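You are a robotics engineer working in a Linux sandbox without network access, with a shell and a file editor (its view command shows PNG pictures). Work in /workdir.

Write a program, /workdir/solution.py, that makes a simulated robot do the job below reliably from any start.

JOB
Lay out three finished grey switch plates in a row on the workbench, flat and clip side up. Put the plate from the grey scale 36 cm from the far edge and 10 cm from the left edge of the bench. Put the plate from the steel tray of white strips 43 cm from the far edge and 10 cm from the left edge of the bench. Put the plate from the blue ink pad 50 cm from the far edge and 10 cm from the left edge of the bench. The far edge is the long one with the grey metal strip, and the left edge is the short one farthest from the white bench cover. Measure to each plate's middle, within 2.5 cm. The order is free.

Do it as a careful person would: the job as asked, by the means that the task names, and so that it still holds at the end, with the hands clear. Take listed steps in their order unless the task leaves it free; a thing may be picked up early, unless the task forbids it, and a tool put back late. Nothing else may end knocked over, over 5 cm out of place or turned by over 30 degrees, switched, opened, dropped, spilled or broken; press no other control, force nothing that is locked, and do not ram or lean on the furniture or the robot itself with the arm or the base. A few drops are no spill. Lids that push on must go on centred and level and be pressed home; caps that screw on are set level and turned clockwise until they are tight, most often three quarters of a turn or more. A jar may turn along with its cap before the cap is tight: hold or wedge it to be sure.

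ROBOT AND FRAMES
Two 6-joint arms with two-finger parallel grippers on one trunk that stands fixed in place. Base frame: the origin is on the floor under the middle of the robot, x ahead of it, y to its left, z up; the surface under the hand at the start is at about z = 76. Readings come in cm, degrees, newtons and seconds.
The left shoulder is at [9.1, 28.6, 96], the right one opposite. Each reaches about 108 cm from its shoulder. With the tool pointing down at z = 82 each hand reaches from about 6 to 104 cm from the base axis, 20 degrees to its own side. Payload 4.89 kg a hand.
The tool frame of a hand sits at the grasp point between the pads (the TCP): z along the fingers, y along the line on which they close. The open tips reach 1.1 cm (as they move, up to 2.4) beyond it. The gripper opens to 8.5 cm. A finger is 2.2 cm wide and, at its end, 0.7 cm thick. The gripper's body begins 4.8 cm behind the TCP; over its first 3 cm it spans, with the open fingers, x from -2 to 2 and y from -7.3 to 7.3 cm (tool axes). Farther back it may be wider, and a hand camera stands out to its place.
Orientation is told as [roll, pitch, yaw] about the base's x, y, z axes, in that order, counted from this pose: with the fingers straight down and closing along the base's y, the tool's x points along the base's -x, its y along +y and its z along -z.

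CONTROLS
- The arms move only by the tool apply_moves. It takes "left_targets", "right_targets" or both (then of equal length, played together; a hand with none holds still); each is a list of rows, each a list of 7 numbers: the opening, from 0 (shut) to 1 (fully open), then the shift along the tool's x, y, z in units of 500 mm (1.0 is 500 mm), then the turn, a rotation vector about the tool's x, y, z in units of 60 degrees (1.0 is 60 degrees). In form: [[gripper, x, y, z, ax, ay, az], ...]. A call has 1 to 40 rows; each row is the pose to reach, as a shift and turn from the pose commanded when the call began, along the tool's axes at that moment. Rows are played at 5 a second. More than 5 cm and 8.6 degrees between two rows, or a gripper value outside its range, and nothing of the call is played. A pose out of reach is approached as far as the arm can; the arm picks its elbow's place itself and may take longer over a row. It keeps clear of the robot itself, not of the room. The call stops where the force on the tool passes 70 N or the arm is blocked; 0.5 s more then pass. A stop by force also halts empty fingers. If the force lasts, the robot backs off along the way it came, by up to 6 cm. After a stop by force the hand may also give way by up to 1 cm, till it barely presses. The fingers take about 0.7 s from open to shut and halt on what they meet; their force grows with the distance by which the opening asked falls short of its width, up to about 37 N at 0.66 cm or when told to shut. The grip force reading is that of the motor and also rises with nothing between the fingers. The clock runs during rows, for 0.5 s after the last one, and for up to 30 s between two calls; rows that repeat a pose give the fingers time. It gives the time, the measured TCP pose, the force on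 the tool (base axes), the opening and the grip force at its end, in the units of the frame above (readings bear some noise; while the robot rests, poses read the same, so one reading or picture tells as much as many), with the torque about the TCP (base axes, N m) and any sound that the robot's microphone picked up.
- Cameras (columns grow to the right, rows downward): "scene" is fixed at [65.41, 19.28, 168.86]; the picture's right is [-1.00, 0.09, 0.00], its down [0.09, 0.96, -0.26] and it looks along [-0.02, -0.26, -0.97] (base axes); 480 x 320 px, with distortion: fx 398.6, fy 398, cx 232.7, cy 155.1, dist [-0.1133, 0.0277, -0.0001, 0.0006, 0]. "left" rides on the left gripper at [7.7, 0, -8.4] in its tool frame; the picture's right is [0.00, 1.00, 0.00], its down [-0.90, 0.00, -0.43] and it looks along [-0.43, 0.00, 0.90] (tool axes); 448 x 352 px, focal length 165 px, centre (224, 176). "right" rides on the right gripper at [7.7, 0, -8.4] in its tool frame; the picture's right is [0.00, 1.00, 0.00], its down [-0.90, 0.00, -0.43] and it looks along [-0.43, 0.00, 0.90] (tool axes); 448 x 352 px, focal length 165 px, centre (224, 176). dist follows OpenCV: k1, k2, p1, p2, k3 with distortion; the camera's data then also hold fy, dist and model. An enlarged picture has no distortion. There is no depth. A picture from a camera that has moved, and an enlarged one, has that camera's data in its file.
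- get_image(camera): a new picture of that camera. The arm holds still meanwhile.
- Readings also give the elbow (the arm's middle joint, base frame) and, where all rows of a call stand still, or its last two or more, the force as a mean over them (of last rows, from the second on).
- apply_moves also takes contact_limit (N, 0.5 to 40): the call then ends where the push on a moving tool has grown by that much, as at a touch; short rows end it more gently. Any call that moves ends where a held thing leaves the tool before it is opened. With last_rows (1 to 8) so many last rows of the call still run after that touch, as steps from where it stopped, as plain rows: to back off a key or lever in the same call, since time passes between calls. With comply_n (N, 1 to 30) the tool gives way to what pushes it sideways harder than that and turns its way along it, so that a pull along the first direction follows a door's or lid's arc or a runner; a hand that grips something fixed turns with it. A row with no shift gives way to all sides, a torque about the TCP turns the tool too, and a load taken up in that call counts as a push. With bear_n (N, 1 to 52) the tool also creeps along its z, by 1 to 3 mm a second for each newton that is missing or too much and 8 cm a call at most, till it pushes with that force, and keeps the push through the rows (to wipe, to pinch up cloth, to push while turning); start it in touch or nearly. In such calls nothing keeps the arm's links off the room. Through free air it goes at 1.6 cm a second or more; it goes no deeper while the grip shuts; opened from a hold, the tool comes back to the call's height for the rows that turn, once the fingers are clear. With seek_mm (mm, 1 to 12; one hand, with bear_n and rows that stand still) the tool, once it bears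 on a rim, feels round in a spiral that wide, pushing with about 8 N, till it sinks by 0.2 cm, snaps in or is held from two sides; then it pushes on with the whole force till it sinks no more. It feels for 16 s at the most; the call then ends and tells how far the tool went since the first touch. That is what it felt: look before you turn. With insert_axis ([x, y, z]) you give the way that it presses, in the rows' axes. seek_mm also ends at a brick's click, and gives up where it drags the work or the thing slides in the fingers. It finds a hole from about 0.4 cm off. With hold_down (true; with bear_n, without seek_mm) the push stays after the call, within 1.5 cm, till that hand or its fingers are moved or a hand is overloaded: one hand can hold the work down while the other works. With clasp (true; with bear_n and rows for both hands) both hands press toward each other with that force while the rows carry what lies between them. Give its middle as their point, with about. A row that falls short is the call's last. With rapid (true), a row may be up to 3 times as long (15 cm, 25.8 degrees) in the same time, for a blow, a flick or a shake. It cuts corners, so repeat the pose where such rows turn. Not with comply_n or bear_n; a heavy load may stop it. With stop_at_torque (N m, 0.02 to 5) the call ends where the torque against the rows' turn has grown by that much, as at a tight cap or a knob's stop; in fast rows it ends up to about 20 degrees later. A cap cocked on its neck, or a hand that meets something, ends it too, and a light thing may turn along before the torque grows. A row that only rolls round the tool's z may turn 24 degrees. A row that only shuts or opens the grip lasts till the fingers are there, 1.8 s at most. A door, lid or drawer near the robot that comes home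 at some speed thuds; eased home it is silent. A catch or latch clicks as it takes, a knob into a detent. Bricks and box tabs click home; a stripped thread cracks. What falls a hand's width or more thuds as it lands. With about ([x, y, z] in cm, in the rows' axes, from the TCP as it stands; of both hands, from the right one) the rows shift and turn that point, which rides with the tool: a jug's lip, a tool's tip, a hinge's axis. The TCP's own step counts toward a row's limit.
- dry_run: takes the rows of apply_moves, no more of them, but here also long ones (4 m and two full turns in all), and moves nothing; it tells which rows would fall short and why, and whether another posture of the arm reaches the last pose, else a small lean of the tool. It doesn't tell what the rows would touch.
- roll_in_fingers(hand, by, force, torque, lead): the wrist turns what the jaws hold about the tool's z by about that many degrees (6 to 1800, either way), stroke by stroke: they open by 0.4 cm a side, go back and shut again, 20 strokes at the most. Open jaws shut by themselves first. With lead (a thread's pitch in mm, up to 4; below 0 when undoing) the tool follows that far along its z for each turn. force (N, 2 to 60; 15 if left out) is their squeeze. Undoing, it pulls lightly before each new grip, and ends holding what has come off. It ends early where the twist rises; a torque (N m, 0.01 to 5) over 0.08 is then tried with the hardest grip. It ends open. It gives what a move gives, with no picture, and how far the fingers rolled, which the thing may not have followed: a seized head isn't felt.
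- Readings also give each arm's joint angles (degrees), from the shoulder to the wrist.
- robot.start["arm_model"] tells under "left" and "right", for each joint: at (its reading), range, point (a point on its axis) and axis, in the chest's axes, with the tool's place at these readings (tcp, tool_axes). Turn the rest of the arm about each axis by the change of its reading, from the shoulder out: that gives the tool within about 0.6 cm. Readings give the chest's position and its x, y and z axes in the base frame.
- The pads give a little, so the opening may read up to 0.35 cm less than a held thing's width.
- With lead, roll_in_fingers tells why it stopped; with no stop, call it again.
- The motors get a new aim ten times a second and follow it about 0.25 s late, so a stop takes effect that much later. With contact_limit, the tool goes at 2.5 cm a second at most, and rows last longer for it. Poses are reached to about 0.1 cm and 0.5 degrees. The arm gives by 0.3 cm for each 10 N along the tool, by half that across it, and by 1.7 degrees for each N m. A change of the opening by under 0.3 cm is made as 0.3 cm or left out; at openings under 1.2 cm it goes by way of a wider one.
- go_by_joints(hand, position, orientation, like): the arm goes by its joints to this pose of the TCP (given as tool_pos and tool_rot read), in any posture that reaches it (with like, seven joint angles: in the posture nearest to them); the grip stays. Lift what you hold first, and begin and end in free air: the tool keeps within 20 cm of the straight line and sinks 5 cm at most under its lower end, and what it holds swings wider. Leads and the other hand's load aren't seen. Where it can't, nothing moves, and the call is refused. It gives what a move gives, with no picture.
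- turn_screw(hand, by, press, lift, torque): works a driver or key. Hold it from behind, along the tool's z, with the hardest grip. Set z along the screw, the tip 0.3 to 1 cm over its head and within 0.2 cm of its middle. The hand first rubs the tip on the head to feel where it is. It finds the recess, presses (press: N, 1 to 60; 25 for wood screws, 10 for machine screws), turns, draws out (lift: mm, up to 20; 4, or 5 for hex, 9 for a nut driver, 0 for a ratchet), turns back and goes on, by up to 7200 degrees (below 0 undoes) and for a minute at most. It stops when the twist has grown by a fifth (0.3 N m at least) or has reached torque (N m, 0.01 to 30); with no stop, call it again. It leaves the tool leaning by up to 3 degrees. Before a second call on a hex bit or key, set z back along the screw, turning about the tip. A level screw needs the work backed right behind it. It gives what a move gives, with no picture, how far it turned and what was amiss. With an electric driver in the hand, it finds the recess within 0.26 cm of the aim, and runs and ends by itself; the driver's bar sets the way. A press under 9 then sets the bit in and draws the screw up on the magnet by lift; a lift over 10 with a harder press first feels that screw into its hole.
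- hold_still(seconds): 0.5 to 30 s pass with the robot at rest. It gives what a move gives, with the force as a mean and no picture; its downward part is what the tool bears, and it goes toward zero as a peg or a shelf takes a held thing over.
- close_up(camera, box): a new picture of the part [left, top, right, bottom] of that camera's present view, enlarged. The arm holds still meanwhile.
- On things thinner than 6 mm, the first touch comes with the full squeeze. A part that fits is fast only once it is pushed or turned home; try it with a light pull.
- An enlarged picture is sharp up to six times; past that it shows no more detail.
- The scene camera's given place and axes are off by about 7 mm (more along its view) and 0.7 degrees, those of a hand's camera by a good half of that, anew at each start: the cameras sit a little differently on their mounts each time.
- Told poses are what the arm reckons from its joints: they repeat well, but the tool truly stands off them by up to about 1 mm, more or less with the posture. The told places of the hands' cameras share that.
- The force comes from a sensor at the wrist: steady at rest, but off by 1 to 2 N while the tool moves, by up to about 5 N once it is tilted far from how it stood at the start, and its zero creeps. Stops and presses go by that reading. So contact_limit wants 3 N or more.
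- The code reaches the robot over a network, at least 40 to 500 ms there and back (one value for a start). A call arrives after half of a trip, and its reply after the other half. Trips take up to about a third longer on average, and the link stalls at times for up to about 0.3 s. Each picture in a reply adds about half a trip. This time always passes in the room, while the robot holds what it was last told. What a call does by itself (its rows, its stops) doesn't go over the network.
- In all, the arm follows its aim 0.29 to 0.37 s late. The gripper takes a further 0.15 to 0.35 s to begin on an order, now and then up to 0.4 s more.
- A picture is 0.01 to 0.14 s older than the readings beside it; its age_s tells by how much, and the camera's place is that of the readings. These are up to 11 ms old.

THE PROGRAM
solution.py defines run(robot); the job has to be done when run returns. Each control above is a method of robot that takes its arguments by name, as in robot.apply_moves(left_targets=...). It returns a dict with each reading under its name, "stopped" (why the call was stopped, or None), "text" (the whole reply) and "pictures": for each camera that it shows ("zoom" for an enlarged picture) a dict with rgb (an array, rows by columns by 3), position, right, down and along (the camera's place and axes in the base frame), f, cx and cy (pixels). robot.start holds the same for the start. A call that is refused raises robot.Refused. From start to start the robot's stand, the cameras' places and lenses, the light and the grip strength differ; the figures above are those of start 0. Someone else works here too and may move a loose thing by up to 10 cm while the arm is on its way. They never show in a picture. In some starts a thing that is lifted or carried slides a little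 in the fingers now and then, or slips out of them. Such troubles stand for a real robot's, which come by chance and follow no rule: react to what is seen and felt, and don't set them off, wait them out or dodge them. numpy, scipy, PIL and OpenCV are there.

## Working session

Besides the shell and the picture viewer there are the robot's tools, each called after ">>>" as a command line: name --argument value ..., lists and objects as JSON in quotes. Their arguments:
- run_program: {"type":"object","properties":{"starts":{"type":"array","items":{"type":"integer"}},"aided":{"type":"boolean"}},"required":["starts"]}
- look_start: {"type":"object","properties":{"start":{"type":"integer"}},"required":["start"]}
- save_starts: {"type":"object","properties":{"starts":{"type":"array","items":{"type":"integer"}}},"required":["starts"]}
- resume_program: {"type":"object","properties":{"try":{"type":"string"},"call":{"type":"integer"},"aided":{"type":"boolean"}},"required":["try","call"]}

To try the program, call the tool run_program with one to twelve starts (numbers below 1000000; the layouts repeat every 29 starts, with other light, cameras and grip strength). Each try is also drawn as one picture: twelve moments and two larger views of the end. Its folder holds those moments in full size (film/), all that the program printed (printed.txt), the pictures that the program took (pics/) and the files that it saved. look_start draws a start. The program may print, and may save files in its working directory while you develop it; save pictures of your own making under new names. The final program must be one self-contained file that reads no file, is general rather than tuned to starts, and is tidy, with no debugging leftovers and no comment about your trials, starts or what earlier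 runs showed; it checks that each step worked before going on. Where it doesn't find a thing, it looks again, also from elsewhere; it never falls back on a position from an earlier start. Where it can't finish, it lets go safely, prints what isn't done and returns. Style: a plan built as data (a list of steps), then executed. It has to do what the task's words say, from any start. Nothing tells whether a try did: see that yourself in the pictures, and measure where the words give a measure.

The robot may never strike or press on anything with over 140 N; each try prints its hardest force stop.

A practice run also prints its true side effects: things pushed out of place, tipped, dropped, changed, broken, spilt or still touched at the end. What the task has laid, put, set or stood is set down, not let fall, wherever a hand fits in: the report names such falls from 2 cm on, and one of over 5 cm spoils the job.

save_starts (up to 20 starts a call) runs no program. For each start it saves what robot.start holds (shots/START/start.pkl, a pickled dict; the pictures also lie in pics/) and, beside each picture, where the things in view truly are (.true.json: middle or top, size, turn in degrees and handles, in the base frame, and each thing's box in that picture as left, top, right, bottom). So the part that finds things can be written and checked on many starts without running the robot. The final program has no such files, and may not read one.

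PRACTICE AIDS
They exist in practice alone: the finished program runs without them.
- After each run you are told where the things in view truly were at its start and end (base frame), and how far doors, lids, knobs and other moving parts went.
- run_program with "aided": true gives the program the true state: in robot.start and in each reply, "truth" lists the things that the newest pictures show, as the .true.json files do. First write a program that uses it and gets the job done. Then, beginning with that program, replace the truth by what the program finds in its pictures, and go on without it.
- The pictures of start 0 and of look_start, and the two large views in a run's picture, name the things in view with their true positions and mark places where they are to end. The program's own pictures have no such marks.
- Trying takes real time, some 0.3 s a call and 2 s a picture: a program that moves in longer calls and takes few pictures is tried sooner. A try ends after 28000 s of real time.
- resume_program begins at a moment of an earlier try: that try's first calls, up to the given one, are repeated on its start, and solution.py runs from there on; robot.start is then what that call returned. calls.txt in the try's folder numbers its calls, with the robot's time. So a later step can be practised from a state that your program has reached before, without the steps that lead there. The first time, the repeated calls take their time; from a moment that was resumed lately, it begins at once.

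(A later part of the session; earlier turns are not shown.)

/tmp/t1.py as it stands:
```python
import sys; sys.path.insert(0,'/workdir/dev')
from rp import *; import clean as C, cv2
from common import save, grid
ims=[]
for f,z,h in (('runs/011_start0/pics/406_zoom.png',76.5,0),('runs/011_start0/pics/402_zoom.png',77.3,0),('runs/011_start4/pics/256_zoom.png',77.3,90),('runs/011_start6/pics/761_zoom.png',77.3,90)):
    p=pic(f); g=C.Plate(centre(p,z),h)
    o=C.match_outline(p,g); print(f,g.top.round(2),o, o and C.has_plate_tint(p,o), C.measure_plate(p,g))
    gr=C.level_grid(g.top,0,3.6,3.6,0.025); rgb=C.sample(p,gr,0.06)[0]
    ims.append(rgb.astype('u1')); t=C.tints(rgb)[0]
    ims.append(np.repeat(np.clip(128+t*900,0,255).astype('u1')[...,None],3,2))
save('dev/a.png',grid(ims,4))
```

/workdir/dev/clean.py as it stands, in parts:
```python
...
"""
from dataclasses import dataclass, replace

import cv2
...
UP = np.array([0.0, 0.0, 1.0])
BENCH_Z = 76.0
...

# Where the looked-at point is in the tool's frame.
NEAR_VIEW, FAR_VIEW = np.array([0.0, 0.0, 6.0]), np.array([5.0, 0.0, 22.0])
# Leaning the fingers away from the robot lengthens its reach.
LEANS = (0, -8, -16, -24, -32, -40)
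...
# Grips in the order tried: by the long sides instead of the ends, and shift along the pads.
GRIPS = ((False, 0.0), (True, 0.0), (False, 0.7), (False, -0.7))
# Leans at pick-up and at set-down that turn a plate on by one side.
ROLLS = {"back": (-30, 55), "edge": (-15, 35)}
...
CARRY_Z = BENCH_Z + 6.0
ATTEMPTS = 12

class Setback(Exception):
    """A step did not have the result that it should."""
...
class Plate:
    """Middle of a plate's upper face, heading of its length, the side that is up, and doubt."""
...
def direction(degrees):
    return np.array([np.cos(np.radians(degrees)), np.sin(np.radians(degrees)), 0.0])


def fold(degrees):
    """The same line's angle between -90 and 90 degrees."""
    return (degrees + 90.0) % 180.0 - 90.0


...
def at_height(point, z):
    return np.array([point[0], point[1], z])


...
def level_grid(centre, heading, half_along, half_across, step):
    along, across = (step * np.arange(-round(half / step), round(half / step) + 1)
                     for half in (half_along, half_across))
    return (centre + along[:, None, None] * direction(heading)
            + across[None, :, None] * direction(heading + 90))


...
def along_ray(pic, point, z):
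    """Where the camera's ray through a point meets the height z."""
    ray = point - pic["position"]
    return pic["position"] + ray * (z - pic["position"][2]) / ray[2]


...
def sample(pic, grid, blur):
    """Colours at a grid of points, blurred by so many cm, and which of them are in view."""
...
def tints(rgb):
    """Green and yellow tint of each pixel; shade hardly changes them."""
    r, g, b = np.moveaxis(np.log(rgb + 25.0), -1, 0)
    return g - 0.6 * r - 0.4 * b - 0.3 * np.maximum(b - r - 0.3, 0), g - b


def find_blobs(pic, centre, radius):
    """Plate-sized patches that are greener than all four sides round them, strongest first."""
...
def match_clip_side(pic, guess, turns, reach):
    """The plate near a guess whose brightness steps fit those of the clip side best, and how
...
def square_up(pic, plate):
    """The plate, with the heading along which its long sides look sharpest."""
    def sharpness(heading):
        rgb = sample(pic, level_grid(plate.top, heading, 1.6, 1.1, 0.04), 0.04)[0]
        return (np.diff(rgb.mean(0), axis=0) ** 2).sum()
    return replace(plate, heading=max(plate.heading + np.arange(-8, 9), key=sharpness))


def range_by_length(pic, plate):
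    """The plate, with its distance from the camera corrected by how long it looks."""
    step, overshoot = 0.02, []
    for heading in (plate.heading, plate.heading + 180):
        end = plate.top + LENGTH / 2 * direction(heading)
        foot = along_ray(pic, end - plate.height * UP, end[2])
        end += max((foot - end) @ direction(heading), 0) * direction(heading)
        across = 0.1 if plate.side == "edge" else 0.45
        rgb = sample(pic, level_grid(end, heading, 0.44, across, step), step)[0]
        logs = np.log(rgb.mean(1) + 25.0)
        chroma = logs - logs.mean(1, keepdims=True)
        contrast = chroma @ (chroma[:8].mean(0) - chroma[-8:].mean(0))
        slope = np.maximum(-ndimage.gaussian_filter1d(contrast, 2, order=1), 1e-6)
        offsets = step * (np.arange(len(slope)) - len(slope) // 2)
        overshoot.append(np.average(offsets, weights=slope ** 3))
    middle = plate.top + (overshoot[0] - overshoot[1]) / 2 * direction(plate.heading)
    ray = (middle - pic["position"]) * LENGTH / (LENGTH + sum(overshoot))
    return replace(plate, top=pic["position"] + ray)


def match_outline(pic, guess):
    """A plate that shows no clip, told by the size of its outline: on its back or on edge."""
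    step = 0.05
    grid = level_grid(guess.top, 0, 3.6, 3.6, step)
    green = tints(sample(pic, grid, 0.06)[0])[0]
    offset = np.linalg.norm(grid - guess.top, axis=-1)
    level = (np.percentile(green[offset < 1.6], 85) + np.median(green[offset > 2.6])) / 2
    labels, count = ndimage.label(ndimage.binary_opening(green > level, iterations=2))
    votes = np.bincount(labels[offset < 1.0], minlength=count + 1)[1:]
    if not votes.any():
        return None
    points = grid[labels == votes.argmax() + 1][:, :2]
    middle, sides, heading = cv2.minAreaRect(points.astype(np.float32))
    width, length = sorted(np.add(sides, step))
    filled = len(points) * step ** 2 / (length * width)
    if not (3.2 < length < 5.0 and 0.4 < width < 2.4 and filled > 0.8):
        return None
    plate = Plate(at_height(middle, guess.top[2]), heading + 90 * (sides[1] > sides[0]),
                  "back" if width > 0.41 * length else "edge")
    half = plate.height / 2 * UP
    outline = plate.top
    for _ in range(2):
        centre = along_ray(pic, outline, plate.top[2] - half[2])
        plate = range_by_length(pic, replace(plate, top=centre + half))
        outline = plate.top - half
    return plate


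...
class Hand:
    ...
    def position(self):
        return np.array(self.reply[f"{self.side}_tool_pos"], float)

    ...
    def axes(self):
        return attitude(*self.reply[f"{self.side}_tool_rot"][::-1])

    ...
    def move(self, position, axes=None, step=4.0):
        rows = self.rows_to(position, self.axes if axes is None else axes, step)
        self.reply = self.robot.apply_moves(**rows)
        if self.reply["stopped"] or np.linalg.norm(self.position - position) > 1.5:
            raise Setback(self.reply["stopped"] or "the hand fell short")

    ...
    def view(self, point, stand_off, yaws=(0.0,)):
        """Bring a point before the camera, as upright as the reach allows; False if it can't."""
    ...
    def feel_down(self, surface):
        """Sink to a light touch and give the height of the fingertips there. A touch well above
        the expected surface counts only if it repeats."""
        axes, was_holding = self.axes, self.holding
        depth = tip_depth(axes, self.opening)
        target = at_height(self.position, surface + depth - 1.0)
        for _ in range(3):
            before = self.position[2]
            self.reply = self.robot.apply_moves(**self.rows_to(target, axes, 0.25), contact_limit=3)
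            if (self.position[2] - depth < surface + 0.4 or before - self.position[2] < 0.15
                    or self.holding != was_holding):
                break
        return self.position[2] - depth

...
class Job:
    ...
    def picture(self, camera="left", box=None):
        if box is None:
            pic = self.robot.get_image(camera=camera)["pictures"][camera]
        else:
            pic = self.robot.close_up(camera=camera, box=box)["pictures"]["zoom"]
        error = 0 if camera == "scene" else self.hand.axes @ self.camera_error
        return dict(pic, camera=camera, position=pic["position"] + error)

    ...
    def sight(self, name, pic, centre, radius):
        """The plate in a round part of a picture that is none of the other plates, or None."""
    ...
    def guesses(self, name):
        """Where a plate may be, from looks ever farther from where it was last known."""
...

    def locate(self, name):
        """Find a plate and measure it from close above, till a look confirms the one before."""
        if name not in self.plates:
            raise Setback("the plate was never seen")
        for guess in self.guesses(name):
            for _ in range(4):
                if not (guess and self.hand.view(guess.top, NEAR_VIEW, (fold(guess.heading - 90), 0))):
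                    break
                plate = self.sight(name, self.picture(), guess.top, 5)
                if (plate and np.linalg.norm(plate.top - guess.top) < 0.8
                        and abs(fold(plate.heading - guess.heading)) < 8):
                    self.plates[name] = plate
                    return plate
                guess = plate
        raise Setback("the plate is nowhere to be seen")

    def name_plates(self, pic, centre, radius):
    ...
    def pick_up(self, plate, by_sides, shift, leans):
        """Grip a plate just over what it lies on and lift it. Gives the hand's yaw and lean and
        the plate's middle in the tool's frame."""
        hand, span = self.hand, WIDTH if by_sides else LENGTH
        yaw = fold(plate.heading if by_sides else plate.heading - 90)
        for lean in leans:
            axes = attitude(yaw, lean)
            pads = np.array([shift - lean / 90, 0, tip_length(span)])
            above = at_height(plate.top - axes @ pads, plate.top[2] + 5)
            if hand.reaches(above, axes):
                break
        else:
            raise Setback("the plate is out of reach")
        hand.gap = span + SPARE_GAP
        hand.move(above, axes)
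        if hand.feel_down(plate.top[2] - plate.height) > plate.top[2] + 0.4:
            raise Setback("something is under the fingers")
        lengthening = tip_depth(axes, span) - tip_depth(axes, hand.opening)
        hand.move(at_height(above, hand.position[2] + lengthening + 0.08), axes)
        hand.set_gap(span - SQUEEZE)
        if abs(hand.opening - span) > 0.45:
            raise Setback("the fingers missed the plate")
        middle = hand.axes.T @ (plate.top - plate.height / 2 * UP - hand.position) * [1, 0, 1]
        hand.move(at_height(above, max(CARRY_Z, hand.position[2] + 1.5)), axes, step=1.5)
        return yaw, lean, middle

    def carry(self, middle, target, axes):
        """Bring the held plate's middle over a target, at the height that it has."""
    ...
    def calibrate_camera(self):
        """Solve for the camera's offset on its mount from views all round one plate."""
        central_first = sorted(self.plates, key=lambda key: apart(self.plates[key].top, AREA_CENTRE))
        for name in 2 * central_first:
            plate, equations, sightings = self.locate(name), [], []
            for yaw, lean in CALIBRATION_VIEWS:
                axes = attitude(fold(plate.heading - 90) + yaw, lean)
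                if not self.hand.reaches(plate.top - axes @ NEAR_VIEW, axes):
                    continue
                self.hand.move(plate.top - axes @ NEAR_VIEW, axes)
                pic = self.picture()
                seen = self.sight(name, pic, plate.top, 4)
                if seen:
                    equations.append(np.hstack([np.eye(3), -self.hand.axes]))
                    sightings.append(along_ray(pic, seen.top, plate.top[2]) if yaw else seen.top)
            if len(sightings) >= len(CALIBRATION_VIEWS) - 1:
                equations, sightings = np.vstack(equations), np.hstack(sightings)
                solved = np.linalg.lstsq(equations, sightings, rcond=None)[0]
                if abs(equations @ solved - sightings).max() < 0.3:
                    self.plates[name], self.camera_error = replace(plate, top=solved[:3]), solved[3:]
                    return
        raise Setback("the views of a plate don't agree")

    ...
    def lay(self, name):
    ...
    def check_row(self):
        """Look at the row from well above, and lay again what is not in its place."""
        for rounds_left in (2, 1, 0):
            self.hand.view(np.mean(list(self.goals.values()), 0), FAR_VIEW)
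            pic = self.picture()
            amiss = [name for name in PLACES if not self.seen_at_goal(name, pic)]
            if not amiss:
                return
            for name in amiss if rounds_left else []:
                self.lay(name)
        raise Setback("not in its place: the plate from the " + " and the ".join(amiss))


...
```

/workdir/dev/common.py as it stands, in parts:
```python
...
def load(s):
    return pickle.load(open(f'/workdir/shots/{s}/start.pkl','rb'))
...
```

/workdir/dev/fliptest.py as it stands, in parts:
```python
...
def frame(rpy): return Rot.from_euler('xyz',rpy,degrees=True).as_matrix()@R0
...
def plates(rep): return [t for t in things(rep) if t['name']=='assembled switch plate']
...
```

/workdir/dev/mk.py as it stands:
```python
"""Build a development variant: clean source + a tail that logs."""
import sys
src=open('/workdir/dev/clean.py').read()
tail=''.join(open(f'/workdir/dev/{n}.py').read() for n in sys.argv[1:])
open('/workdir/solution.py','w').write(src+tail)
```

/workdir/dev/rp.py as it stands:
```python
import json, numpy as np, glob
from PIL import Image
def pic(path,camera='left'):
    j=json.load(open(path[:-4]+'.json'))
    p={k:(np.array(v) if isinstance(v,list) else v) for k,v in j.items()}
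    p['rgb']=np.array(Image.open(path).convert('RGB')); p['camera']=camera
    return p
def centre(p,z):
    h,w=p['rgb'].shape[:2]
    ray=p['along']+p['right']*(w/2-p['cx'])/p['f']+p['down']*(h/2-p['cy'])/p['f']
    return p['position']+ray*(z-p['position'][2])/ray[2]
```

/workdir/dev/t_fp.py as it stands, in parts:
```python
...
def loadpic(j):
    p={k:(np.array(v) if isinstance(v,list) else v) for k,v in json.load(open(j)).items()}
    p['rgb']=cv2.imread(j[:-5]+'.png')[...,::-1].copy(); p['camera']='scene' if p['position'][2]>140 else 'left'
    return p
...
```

View /workdir/dev/a.png

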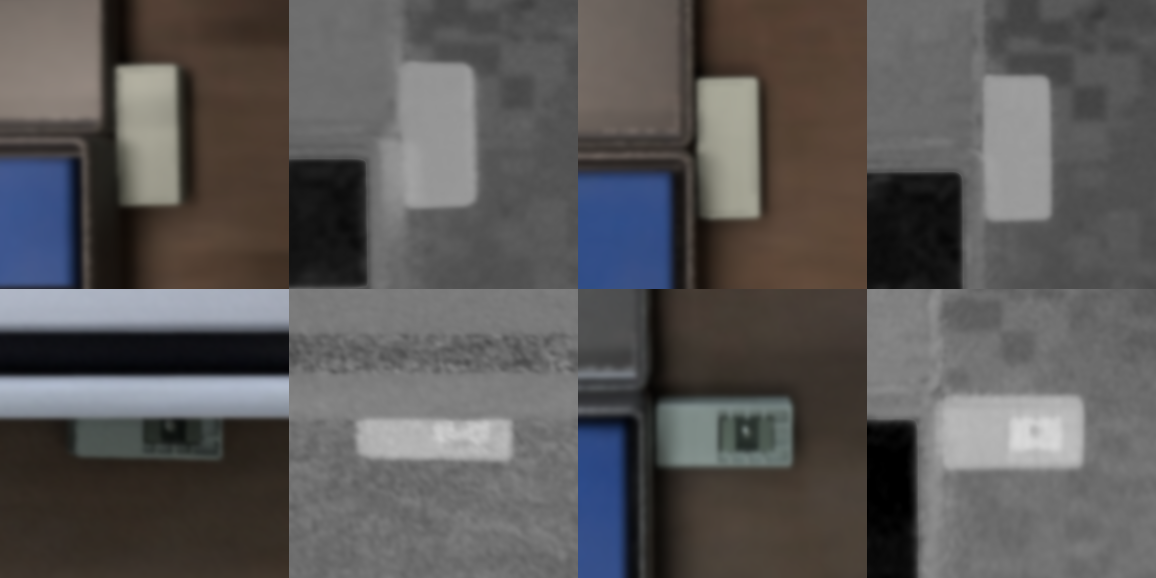

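```bash
cd /workdir && cat dev/t_rng.py; echo ------; cat dev/t_fp2.py; echo -----; cat dev/t_fp3.py
```

```text
import pickle, numpy as np, re, collections
from t_fp import loadpic, V
from scipy import ndimage
from dataclasses import replace
from multiprocessing import Pool
np.set_printoptions(precision=2,suppress=True,linewidth=190)
def ranger(feat):
  def f(pic, plate):
    step, overshoot = 0.02, []
    for heading in (plate.heading, plate.heading + 180):
        end = plate.top + V.LENGTH / 2 * V.direction(heading)
        foot = V.along_ray(pic, end - plate.height * V.UP, end[2])
        end += max((foot - end) @ V.direction(heading), 0) * V.direction(heading)
        profile = V.sample(pic, V.level_grid(end, heading, 0.44, 0.45, step), step)[0].mean(1)
        chroma = feat(profile)
        contrast = chroma @ (chroma[:8].mean(0) - chroma[-8:].mean(0))
        slope = np.maximum(-ndimage.gaussian_filter1d(contrast, 2, order=1), 1e-6)
        offsets = step * (np.arange(len(slope)) - len(slope) // 2)
        overshoot.append(np.average(offsets, weights=slope ** 3))
    middle = plate.top + (overshoot[0] - overshoot[1]) / 2 * V.direction(plate.heading)
    ray = (middle - pic["position"]) * V.LENGTH / (V.LENGTH + sum(overshoot))
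    return replace(plate, top=pic["position"] + ray)
  return f
m=lambda p:p.mean(1,keepdims=True)
F={'chroma':lambda p:p-m(p),'l.05':lambda p:p-.95*m(p),'l.1':lambda p:p-.9*m(p),'l.2':lambda p:p-.8*m(p),'rgb':lambda p:p,'logc':lambda p:np.log(p+25)-m(np.log(p+25)),'green':lambda p:V.tints(p)[0][:,None]}
def one(r):
    p=loadpic(r[0]); top=r[3]
    if r[1]!='left' or top[1]<-14 or r[4]<0.01 or r[6]>0.06 or abs(p['right'][1])<0.99 or p['along'][0]<0.35: return None
    o=(-5 if re.search(r'start(1|4|7|10|13|16|19)/',r[0]) else 0); x=top[0]-o; oy=0 if int(re.search(r'start(\d+)',r[0])[1])%3==0 else -5; y=top[1]-oy
    sup,z=('scale',78.3) if x>85 else ('tray',78.1) if x<50 else ('ink',77.9) if y<3 else ('bench',76.5)
    g=V.Plate(V.along_ray(p,top,z),90.)
    _,pl=V.match_clip_side(p,g,np.arange(-6,7,3),0.3); pl=V.square_up(p,pl)
    if abs(V.fold(pl.heading-90))>5: return None
    far=p['position'][2]-z>22
    return r[0].split('/')[3],sup+('F' if far else 'N'),[ranger(f)(p,ranger(f)(p,pl)).top[2]-z for f in F.values()]
if __name__=='__main__':
    O=[o for o in Pool(2).map(one,pickle.load(open('fp.pkl','rb'))) if o]
    D=collections.defaultdict(lambda:collections.defaultdict(list))
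    for n,s,v in O: D[n][s].append(v)
    E=collections.defaultdict(list)
    for n,d in D.items():
        ref=np.mean([np.median(d[s],0) for s in ('scaleN','trayN','inkN')],0)
        for s in d: E[s]+=list(np.array(d[s])-ref)
    print(list(F))
    for s in sorted(E): A=np.array(E[s]); print(f'{s:7}',len(A),'mean',A.mean(0),'maxabs',abs(A).max(0))
------
import glob,pickle,numpy as np,cv2
from t_fp import loadpic,V
from scipy import ndimage
from multiprocessing import Pool
def feats(p,g):
    _,pl=V.match_clip_side(p,g,np.arange(-18,19,6),0.7)
    sc,pl=V.match_clip_side(p,V.range_by_length(p,pl),np.arange(-4,5,2),0.2)
    if sc<0.42: return None
    pl=V.range_by_length(p,V.square_up(p,pl))
    grid=V.level_grid(pl.top,pl.heading,2.6,1.6,0.05); rgb=V.sample(p,grid,0.08)[0]
    u,v=(grid-pl.top)@V.direction(pl.heading),(grid-pl.top)@V.direction(pl.heading+90)
    gr=V.tints(rgb)[0]; L=np.log(rgb+25)
    plain=(u<-0.4)&(u>-1.6)&(abs(v)<0.6); ins=(abs(u)<1.65)&(abs(v)<0.65)
    sides=[(abs(u-s*2.35)<0.2)&(abs(v)<0.7) for s in(-1,1)]+[(abs(v-s*1.4)<0.2)&(abs(u)<1.6) for s in(-1,1)]
    d=sorted(gr[ins].mean()-gr[s].mean() for s in sides)
    return [sc,gr[plain].mean(),(L[...,0]-L[...,2])[plain].mean(),L.mean(2)[plain].std(),d[0],d[1],pl.top[2]],pl.top,V.sample(p,grid,0.02)[0].astype(np.uint8)
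def one(a):
    j,top,true=a; p=loadpic(j); rng=np.random.default_rng(1); out=[]
    H,W=p['rgb'].shape[:2]
    c=V.along_ray(p,p['position']+p['along']+p['right']*(W/2-p['cx'])/p['f']+p['down']*(H/2-p['cy'])/p['f'],77.5)
    if true:
        g=V.find_blobs(dict(p,camera='scene'),c,1.5)[0]; f=feats(p,g); return [(j,True,f)]
    for k in range(10):
        f=feats(p,V.Plate(c+[*rng.uniform(-2,2,2),0],rng.uniform(0,180)))
        if f: out.append((j,False,f))
    return out
if __name__=='__main__':
    R=pickle.load(open('fp.pkl','rb'))
    T=[(r[0],r[3],True) for r in R if r[2]>0.57 and r[4]>0.01 and r[6]<0.06]
    S={t[0] for t in T}
    J=[(j,None,False) for j in sorted(glob.glob('/workdir/runs/010*/pics/*_zoom.json')) if j not in S]
    O=sum(Pool(2).map(one,T+J),[]); pickle.dump(O,open('fp2.pkl','wb'))
-----
import glob,pickle,numpy as np,cv2,collections
from t_fp import loadpic,V
from multiprocessing import Pool
def one(a):
    j,true=a; p=loadpic(j); rng=np.random.default_rng(2); out=[]
    H,W=p['rgb'].shape[:2]
    c=V.along_ray(p,p['position']+p['along']+p['right']*(W/2-p['cx'])/p['f']+p['down']*(H/2-p['cy'])/p['f'],77.5)
    G=V.find_blobs(dict(p,camera='scene'),c,1.5)[:1]
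    if not true: G+=[V.Plate(c+[*rng.uniform(-2,2,2),0],rng.uniform(0,180)) for k in range(8)]
    for g in G:
        f=V.measure_plate(p,g); out.append((j,true,f and f.side,f and f.top.round(1)))
    return out
if __name__=='__main__':
    R=pickle.load(open('fp.pkl','rb'))
    T=[(r[0],True) for r in R if r[2]>0.57 and r[4]>0.01 and r[6]<0.06]
    S={t[0] for t in T}
    J=[(j,False) for j in sorted(glob.glob('/workdir/runs/010*/pics/*_zoom.json')) if j not in S]
    O=sum(Pool(2).map(one,T+J),[])
    print(collections.Counter((t,s) for j,t,s,_ in O))
    for o in O:
        if (o[1] and o[2]!='clip') or (not o[1] and o[2]): print(o)
    for j in sorted(glob.glob('/workdir/runs/007_start16/pics/*_zoom.json')): 
        o=one((j,True)); print(j[-13:-10],o and (o[0][2], None if o[0][3] is None else float(o[0][3][2])),end='; ')
```

```bash
cd /workdir/dev && head -20 t_fp.py; cat > t_rng2.py <<'E'
import pickle, numpy as np, re, collections, glob
from rp import pic as loadpic, centre
import clean as V
from scipy import ndimage
from dataclasses import replace
from multiprocessing import Pool
np.set_printoptions(precision=2,suppress=True,linewidth=190)
def ranger(drop,keep):
  def f(pic, plate):
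    step, overshoot = 0.02, []
    for heading in (plate.heading, plate.heading + 180):
        end = plate.top + V.LENGTH / 2 * V.direction(heading)
        foot = V.along_ray(pic, end - plate.height * V.UP, end[2])
        end += max((foot - end) @ V.direction(heading), 0) * V.direction(heading)
        rgb = V.sample(pic, V.level_grid(end, heading, 0.44, 0.45, step), step)[0].mean(1)
        green=V.tints(rgb)[0]
        offsets = step * (np.arange(len(rgb)) - len(rgb) // 2)
        near=np.cumsum(green < green[:8].mean() - drop) <= keep
        logs=np.log(rgb[near]+25); chroma = logs-logs.mean(1,keepdims=True)
        contrast = chroma @ (chroma[:8].mean(0) - chroma[-(8 if drop>1 else 4):].mean(0))
        slope = np.maximum(-ndimage.gaussian_filter1d(contrast, 2, order=1), 1e-6)
        overshoot.append(np.average(offsets[near], weights=slope ** 3))
    middle = plate.top + (overshoot[0] - overshoot[1]) / 2 * V.direction(plate.heading)
    ray = (middle - pic["position"]) * V.LENGTH / (V.LENGTH + sum(overshoot))
    return replace(plate, top=pic["position"] + ray)
  return f
F=[(9,99),(0.02,10),(0.025,10),(0.02,14),(0.03,12)]
def one(r):
    p=loadpic(r[0][:-4]+'png'); top=r[3]
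    if r[1]!='left' or top[1]<-14 or r[4]<0.01 or r[6]>0.06 or abs(p['right'][1])<0.99: return None
    o=(-5 if re.search(r'start(1|4|7|10|13|16|19)/',r[0]) else 0); x=top[0]-o; oy=0 if int(re.search(r'start(\d+)',r[0])[1])%3==0 else -5; y=top[1]-oy
    sup,z=('scale',78.3) if x>85 else ('tray',78.1) if x<50 else ('ink',77.9) if y<3 else ('bench',76.5)
    g=V.Plate(V.along_ray(p,top,z+np.random.default_rng(len(r[0])+int(top[0]*1000)).uniform(-1,1)),90.)
    pl,_=V.match_clip_side(p,g,np.arange(-6,7,3),0.3); pl=V.square_up(p,pl)
    if abs(V.fold(pl.heading-90))>5: return None
    far=p['position'][2]-z>22
    return r[0].split('/')[3],sup+('F' if far else 'N' if p['along'][0]>0.35 else 'O'),[ranger(*f)(p,ranger(*f)(p,pl)).top[2]-z for f in F]
if __name__=='__main__':
    O=[o for o in Pool(2).map(one,pickle.load(open('fp.pkl','rb'))) if o]
    D=collections.defaultdict(lambda:collections.defaultdict(list))
    for n,s,v in O: D[n][s].append(v)
    E=collections.defaultdict(list)
    for n,d in D.items():
        ref=np.mean([np.median(d[s],0) for s in ('scaleN','trayN','inkN')],0)
        for s in d: E[s]+=list(np.array(d[s])-ref)
    print(list(F))
    for s in sorted(E): A=np.array(E[s]); print(f'{s:7}',len(A),'mean',A.mean(0),'maxabs',abs(A).max(0))
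    for f in ('../runs/011_start6/pics/761_zoom.png','../runs/011_start3/pics/365_zoom.png'):
        p=loadpic(f)
        for z in (76,77.3,78):
            g=V.Plate(centre(p,z),90.); g=V.find_blobs(dict(p,camera='scene'),g.top,1.5)[0]
            pl,_=V.match_clip_side(p,g,np.arange(-18,19,6),0.7)
            print(z,np.array([ranger(*f)(p,ranger(*f)(p,pl)).top[2] for f in F]))
E
time python3 t_rng2.py
```

```text
import glob,json,os,pickle,sys
import numpy as np, cv2
import clean as V
from multiprocessing import Pool
np.set_printoptions(precision=2,suppress=True,linewidth=190)
def loadpic(j):
    p={k:(np.array(v) if isinstance(v,list) else v) for k,v in json.load(open(j)).items()}
    p['rgb']=cv2.imread(j[:-5]+'.png')[...,::-1].copy(); p['camera']='scene' if p['position'][2]>140 else 'left'
    return p
def one(j):
    p=loadpic(j); H,W=p['rgb'].shape[:2]
    ray=p['along']+p['right']*(W/2-p['cx'])/p['f']+p['down']*(H/2-p['cy'])/p['f']
    c=V.along_ray(p,p['position']+ray,77.5)
    B=V.find_blobs(dict(p,camera='scene'),c,1.5)
    if not B: return None
    g=B[0]
    _,pl=V.match_clip_side(p,g,np.arange(-18,19,6),0.7)
    sc,pl=V.match_clip_side(p,V.range_by_length(p,pl),np.arange(-4,5,2),0.2)
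    if sc<0.45: return None
    rgb=V.sample(p,V.level_grid(pl.top-1.0*V.direction(pl.heading),pl.heading,0.5,0.5,0.05),0.08)[0]
[(9, 99), (0.02, 10), (0.025, 10), (0.02, 14), (0.03, 12)]
benchF  32 mean [0.46 0.46 0.46 0.46 0.46] maxabs [0.72 0.72 0.72 0.72 0.72]
benchN  29 mean [0.13 0.14 0.14 0.14 0.14] maxabs [0.19 0.19 0.19 0.19 0.19]
inkF    19 mean [0.18 0.14 0.16 0.18 0.17] maxabs [0.56 1.23 1.03 0.65 0.75]
inkN    55 mean [0.09 0.09 0.09 0.09 0.09] maxabs [0.23 0.24 0.24 0.24 0.24]
inkO    8 mean [0.11 0.11 0.11 0.11 0.11] maxabs [0.28 0.28 0.28 0.28 0.28]
scaleF  18 mean [0.17 0.14 0.15 0.16 0.16] maxabs [0.62 0.62 0.62 0.62 0.62]
scaleN  13 mean [0.01 0.01 0.01 0.01 0.01] maxabs [0.09 0.1  0.1  0.1  0.1 ]
trayF   19 mean [-0.19 -0.18 -0.18 -0.19 -0.19] maxabs [1.11 1.12 1.12 1.12 1.12]
trayN   14 mean [-0.1 -0.1 -0.1 -0.1 -0.1] maxabs [0.14 0.14 0.14 0.14 0.14]
76 [76.77 76.46 76.53 76.49 76.65]
77.3 [79.1  76.3  76.41 76.37 76.8 ]
78 [79.1  76.28 76.44 77.47 77.23]
76 [76.66 76.53 76.57 76.62 76.65]
77.3 [78.99 76.58 76.68 77.02 77.02]
78 [79.03 76.6  76.66 77.   77.05]
real	0m12.943s
user	0m17.523s
sys	0m7.190s
```

```bash
cd /workdir && python3 - <<'E'
s=open('dev/clean.py').read()
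def rep(a,b,n=1):
    global s
    assert s.count(a)==n,(a,s.count(a))
    s=s.replace(a,b)
rep('''from dataclasses import dataclass, replace
''','''from contextlib import suppress
from dataclasses import dataclass, replace
''')
rep('''# Where the looked-at point is in the tool's frame.
NEAR_VIEW, FAR_VIEW = np.array([0.0, 0.0, 6.0]), np.array([5.0, 0.0, 22.0])
''','''# Where the looked-at point is in the tool's frame: under the camera, under the fingers, far off.
TOP_VIEW, SLANT_VIEW, FAR_VIEW = np.array([(7.7, 0, 6), (0, 0, 6), (5, 0, 22)])
''')
rep('''GRIPS = ((False, 0.0), (True, 0.0), (False, 0.7), (False, -0.7))
''','''GRIPS = ((False, 0.0), (True, 0.0), (False, 0.7), (False, -0.7),
         (False, 1.1), (False, -1.1), (True, 1.1), (True, -1.1))
''')
rep('ATTEMPTS = 12','ATTEMPTS = 18')
rep('''        rgb = sample(pic, level_grid(end, heading, 0.44, across, step), step)[0]
        logs = np.log(rgb.mean(1) + 25.0)
        chroma = logs - logs.mean(1, keepdims=True)
        contrast = chroma @ (chroma[:8].mean(0) - chroma[-8:].mean(0))
        slope = np.maximum(-ndimage.gaussian_filter1d(contrast, 2, order=1), 1e-6)
        offsets = step * (np.arange(len(slope)) - len(slope) // 2)
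        overshoot.append(np.average(offsets, weights=slope ** 3))
''','''        rgb = sample(pic, level_grid(end, heading, reach, across, step), step)[0].mean(1)
        green = tints(rgb)[0]
        to_first_edge = np.cumsum(green < green[:8].mean() - 0.02) <= 10
        logs = np.log(rgb[to_first_edge] + 25.0)
        chroma = logs - logs.mean(1, keepdims=True)
        contrast = chroma @ (chroma[:8].mean(0) - chroma[-4:].mean(0))
        slope = np.maximum(-ndimage.gaussian_filter1d(contrast, 2, order=1), 1e-6)
        overshoot.append(np.average(step * np.arange(len(slope)) - reach, weights=slope ** 3))
''')
rep('''    step, overshoot = 0.02, []
''','''    step, reach, overshoot = 0.02, 0.44, []
''')
rep('''    level = (np.percentile(green[offset < 1.6], 85) + np.median(green[offset > 2.6])) / 2
''','''    level = (np.percentile(green[offset < 1.6], 85) + np.percentile(green[offset > 2.6], 85)) / 2
''')
rep('''        target = at_height(self.position, surface + depth - 1.0)
''','''        target = at_height(self.position, BENCH_Z + depth - 1.0)
''')
rep('''    def locate(self, name):
        """Find a plate and measure it from close above, till a look confirms the one before."""
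        if name not in self.plates:
            raise Setback("the plate was never seen")
        for guess in self.guesses(name):
            for _ in range(4):
                if not (guess and self.hand.view(guess.top, NEAR_VIEW, (fold(guess.heading - 90), 0))):
                    break
                plate = self.sight(name, self.picture(), guess.top, 5)
                if (plate and np.linalg.norm(plate.top - guess.top) < 0.8
                        and abs(fold(plate.heading - guess.heading)) < 8):
                    self.plates[name] = plate
                    return plate
                guess = plate
        raise Setback("the plate is nowhere to be seen")
''','''    def confirm(self, name, guess, stand_off):
        """The plate at a guess, measured from close by till a look bears out the one before."""
        for _ in range(4):
            if not (guess and self.hand.view(guess.top, stand_off, (fold(guess.heading - 90), 0))):
                break
            plate = self.sight(name, self.picture(), guess.top, 5)
            if (plate and np.linalg.norm(plate.top - guess.top) < 0.8
                    and abs(fold(plate.heading - guess.heading)) < 8):
                return plate
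            guess = plate
        return None

    def locate(self, name, stand_offs=(TOP_VIEW, SLANT_VIEW)):
        if name not in self.plates:
            raise Setback("the plate was never seen")
        for guess in self.guesses(name):
            for stand_off in stand_offs:
                plate = self.confirm(name, guess, stand_off)
                if plate:
                    self.plates[name] = plate
                    return plate
        raise Setback("the plate is nowhere to be seen")
''')
rep('''        if hand.feel_down(plate.top[2] - plate.height) > plate.top[2] + 0.4:
            raise Setback("something is under the fingers")
''','''        surface = max(plate.top[2] - plate.height, BENCH_Z)
        touch = hand.feel_down(surface)
        if touch > surface + plate.height + 0.4:
            raise Setback("something is under the fingers")
''')
rep('''        middle = hand.axes.T @ (plate.top - plate.height / 2 * UP - hand.position) * [1, 0, 1]
''','''        middle = hand.axes.T @ (plate.top - plate.height / 2 * UP - hand.position) * [1, 0, 1]
        if shift and touch < BENCH_Z + 0.4:
            above -= shift * axes[:, 0]     # draw it clear of any rim that it lies under
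            hand.move(at_height(above, hand.position[2]), axes)
''')
rep('''            plate, equations, sightings = self.locate(name), [], []
''','''            plate, equations, sightings = self.locate(name, [SLANT_VIEW]), [], []
''')
rep('axes @ NEAR_VIEW','axes @ SLANT_VIEW',2)
rep('''                self.lay(name)
        raise Setback("not in''','''                with suppress(Setback):
                    self.lay(name)
        raise Setback("not in''')
open('dev/clean.py','w').write(s)
E
grep -n NEAR_VIEW dev/clean.py; python3 /tmp/t1.py; cd dev && time python3 t_fp3.py
```

```text
runs/011_start0/pics/406_zoom.png [66.16  3.6  76.5 ] None None None
runs/011_start0/pics/402_zoom.png [65.98  2.96 77.3 ] Plate(top=array([66.11939231,  3.05265434, 76.33300557]), heading=180.0, side='back', doubt=1.3) True Plate(top=array([66.11939231,  3.05265434, 76.33300557]), heading=180.0, side='back', doubt=1.3)
runs/011_start4/pics/256_zoom.png [47.31  5.22 77.3 ] Plate(top=array([48.46862615,  8.41567173, 72.27618847]), heading=90.0, side='edge', doubt=1.3) True Plate(top=array([48.46862615,  8.41567173, 72.27618847]), heading=90.0, side='edge', doubt=1.3)
runs/011_start6/pics/761_zoom.png [66.57  4.72 77.3 ] Plate(top=array([67.18054751,  4.74996486, 76.35061923]), heading=90.0, side='back', doubt=1.3) True Plate(top=array([67.05696736,  4.76075913, 76.27148288]), heading=np.int64(90), side='clip', doubt=1.3)
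Counter({(False, None): 867, (True, 'clip'): 286, (False, 'clip'): 1})
('/workdir/runs/010_start1/pics/092_zoom.json', False, 'clip', array([62.6, -1. , 78.3]))
005 ('clip', 77.6); 008 ('clip', 77.6); 012 ('clip', 78.1); 015 ('clip', 77.6); 030 ('clip', 76.5); 033 ('clip', 76.3); 037 ('clip', 76.2); 040 ('clip', 76.8); 049 []; 054 []; 061 ('back', 76.5); 064 ('back', 76.3); 068 ('back', 76.2); 071 ('back', 76.6); 080 []; 085 []; 092 ('edge', 77.6); 095 ('edge', 76.5); 099 ('edge', 77.3); 102 ('edge', 77.8); 111 []; 115 []; 122 ('clip', 76.5); 126 ('clip', 76.3); 129 ('clip', 76.2); 133 ('clip', 76.8); 141 []; 146 []; 152 ('edge', 77.6); 155 ('edge', 76.4); 159 ('edge', 77.3); 162 ('edge', 77.8); 
real	1m8.035s
user	1m44.970s
sys	0m23.521s
```

```bash
cd /workdir && python3 dev/mk.py drops trace
```

```text
(no output)
```

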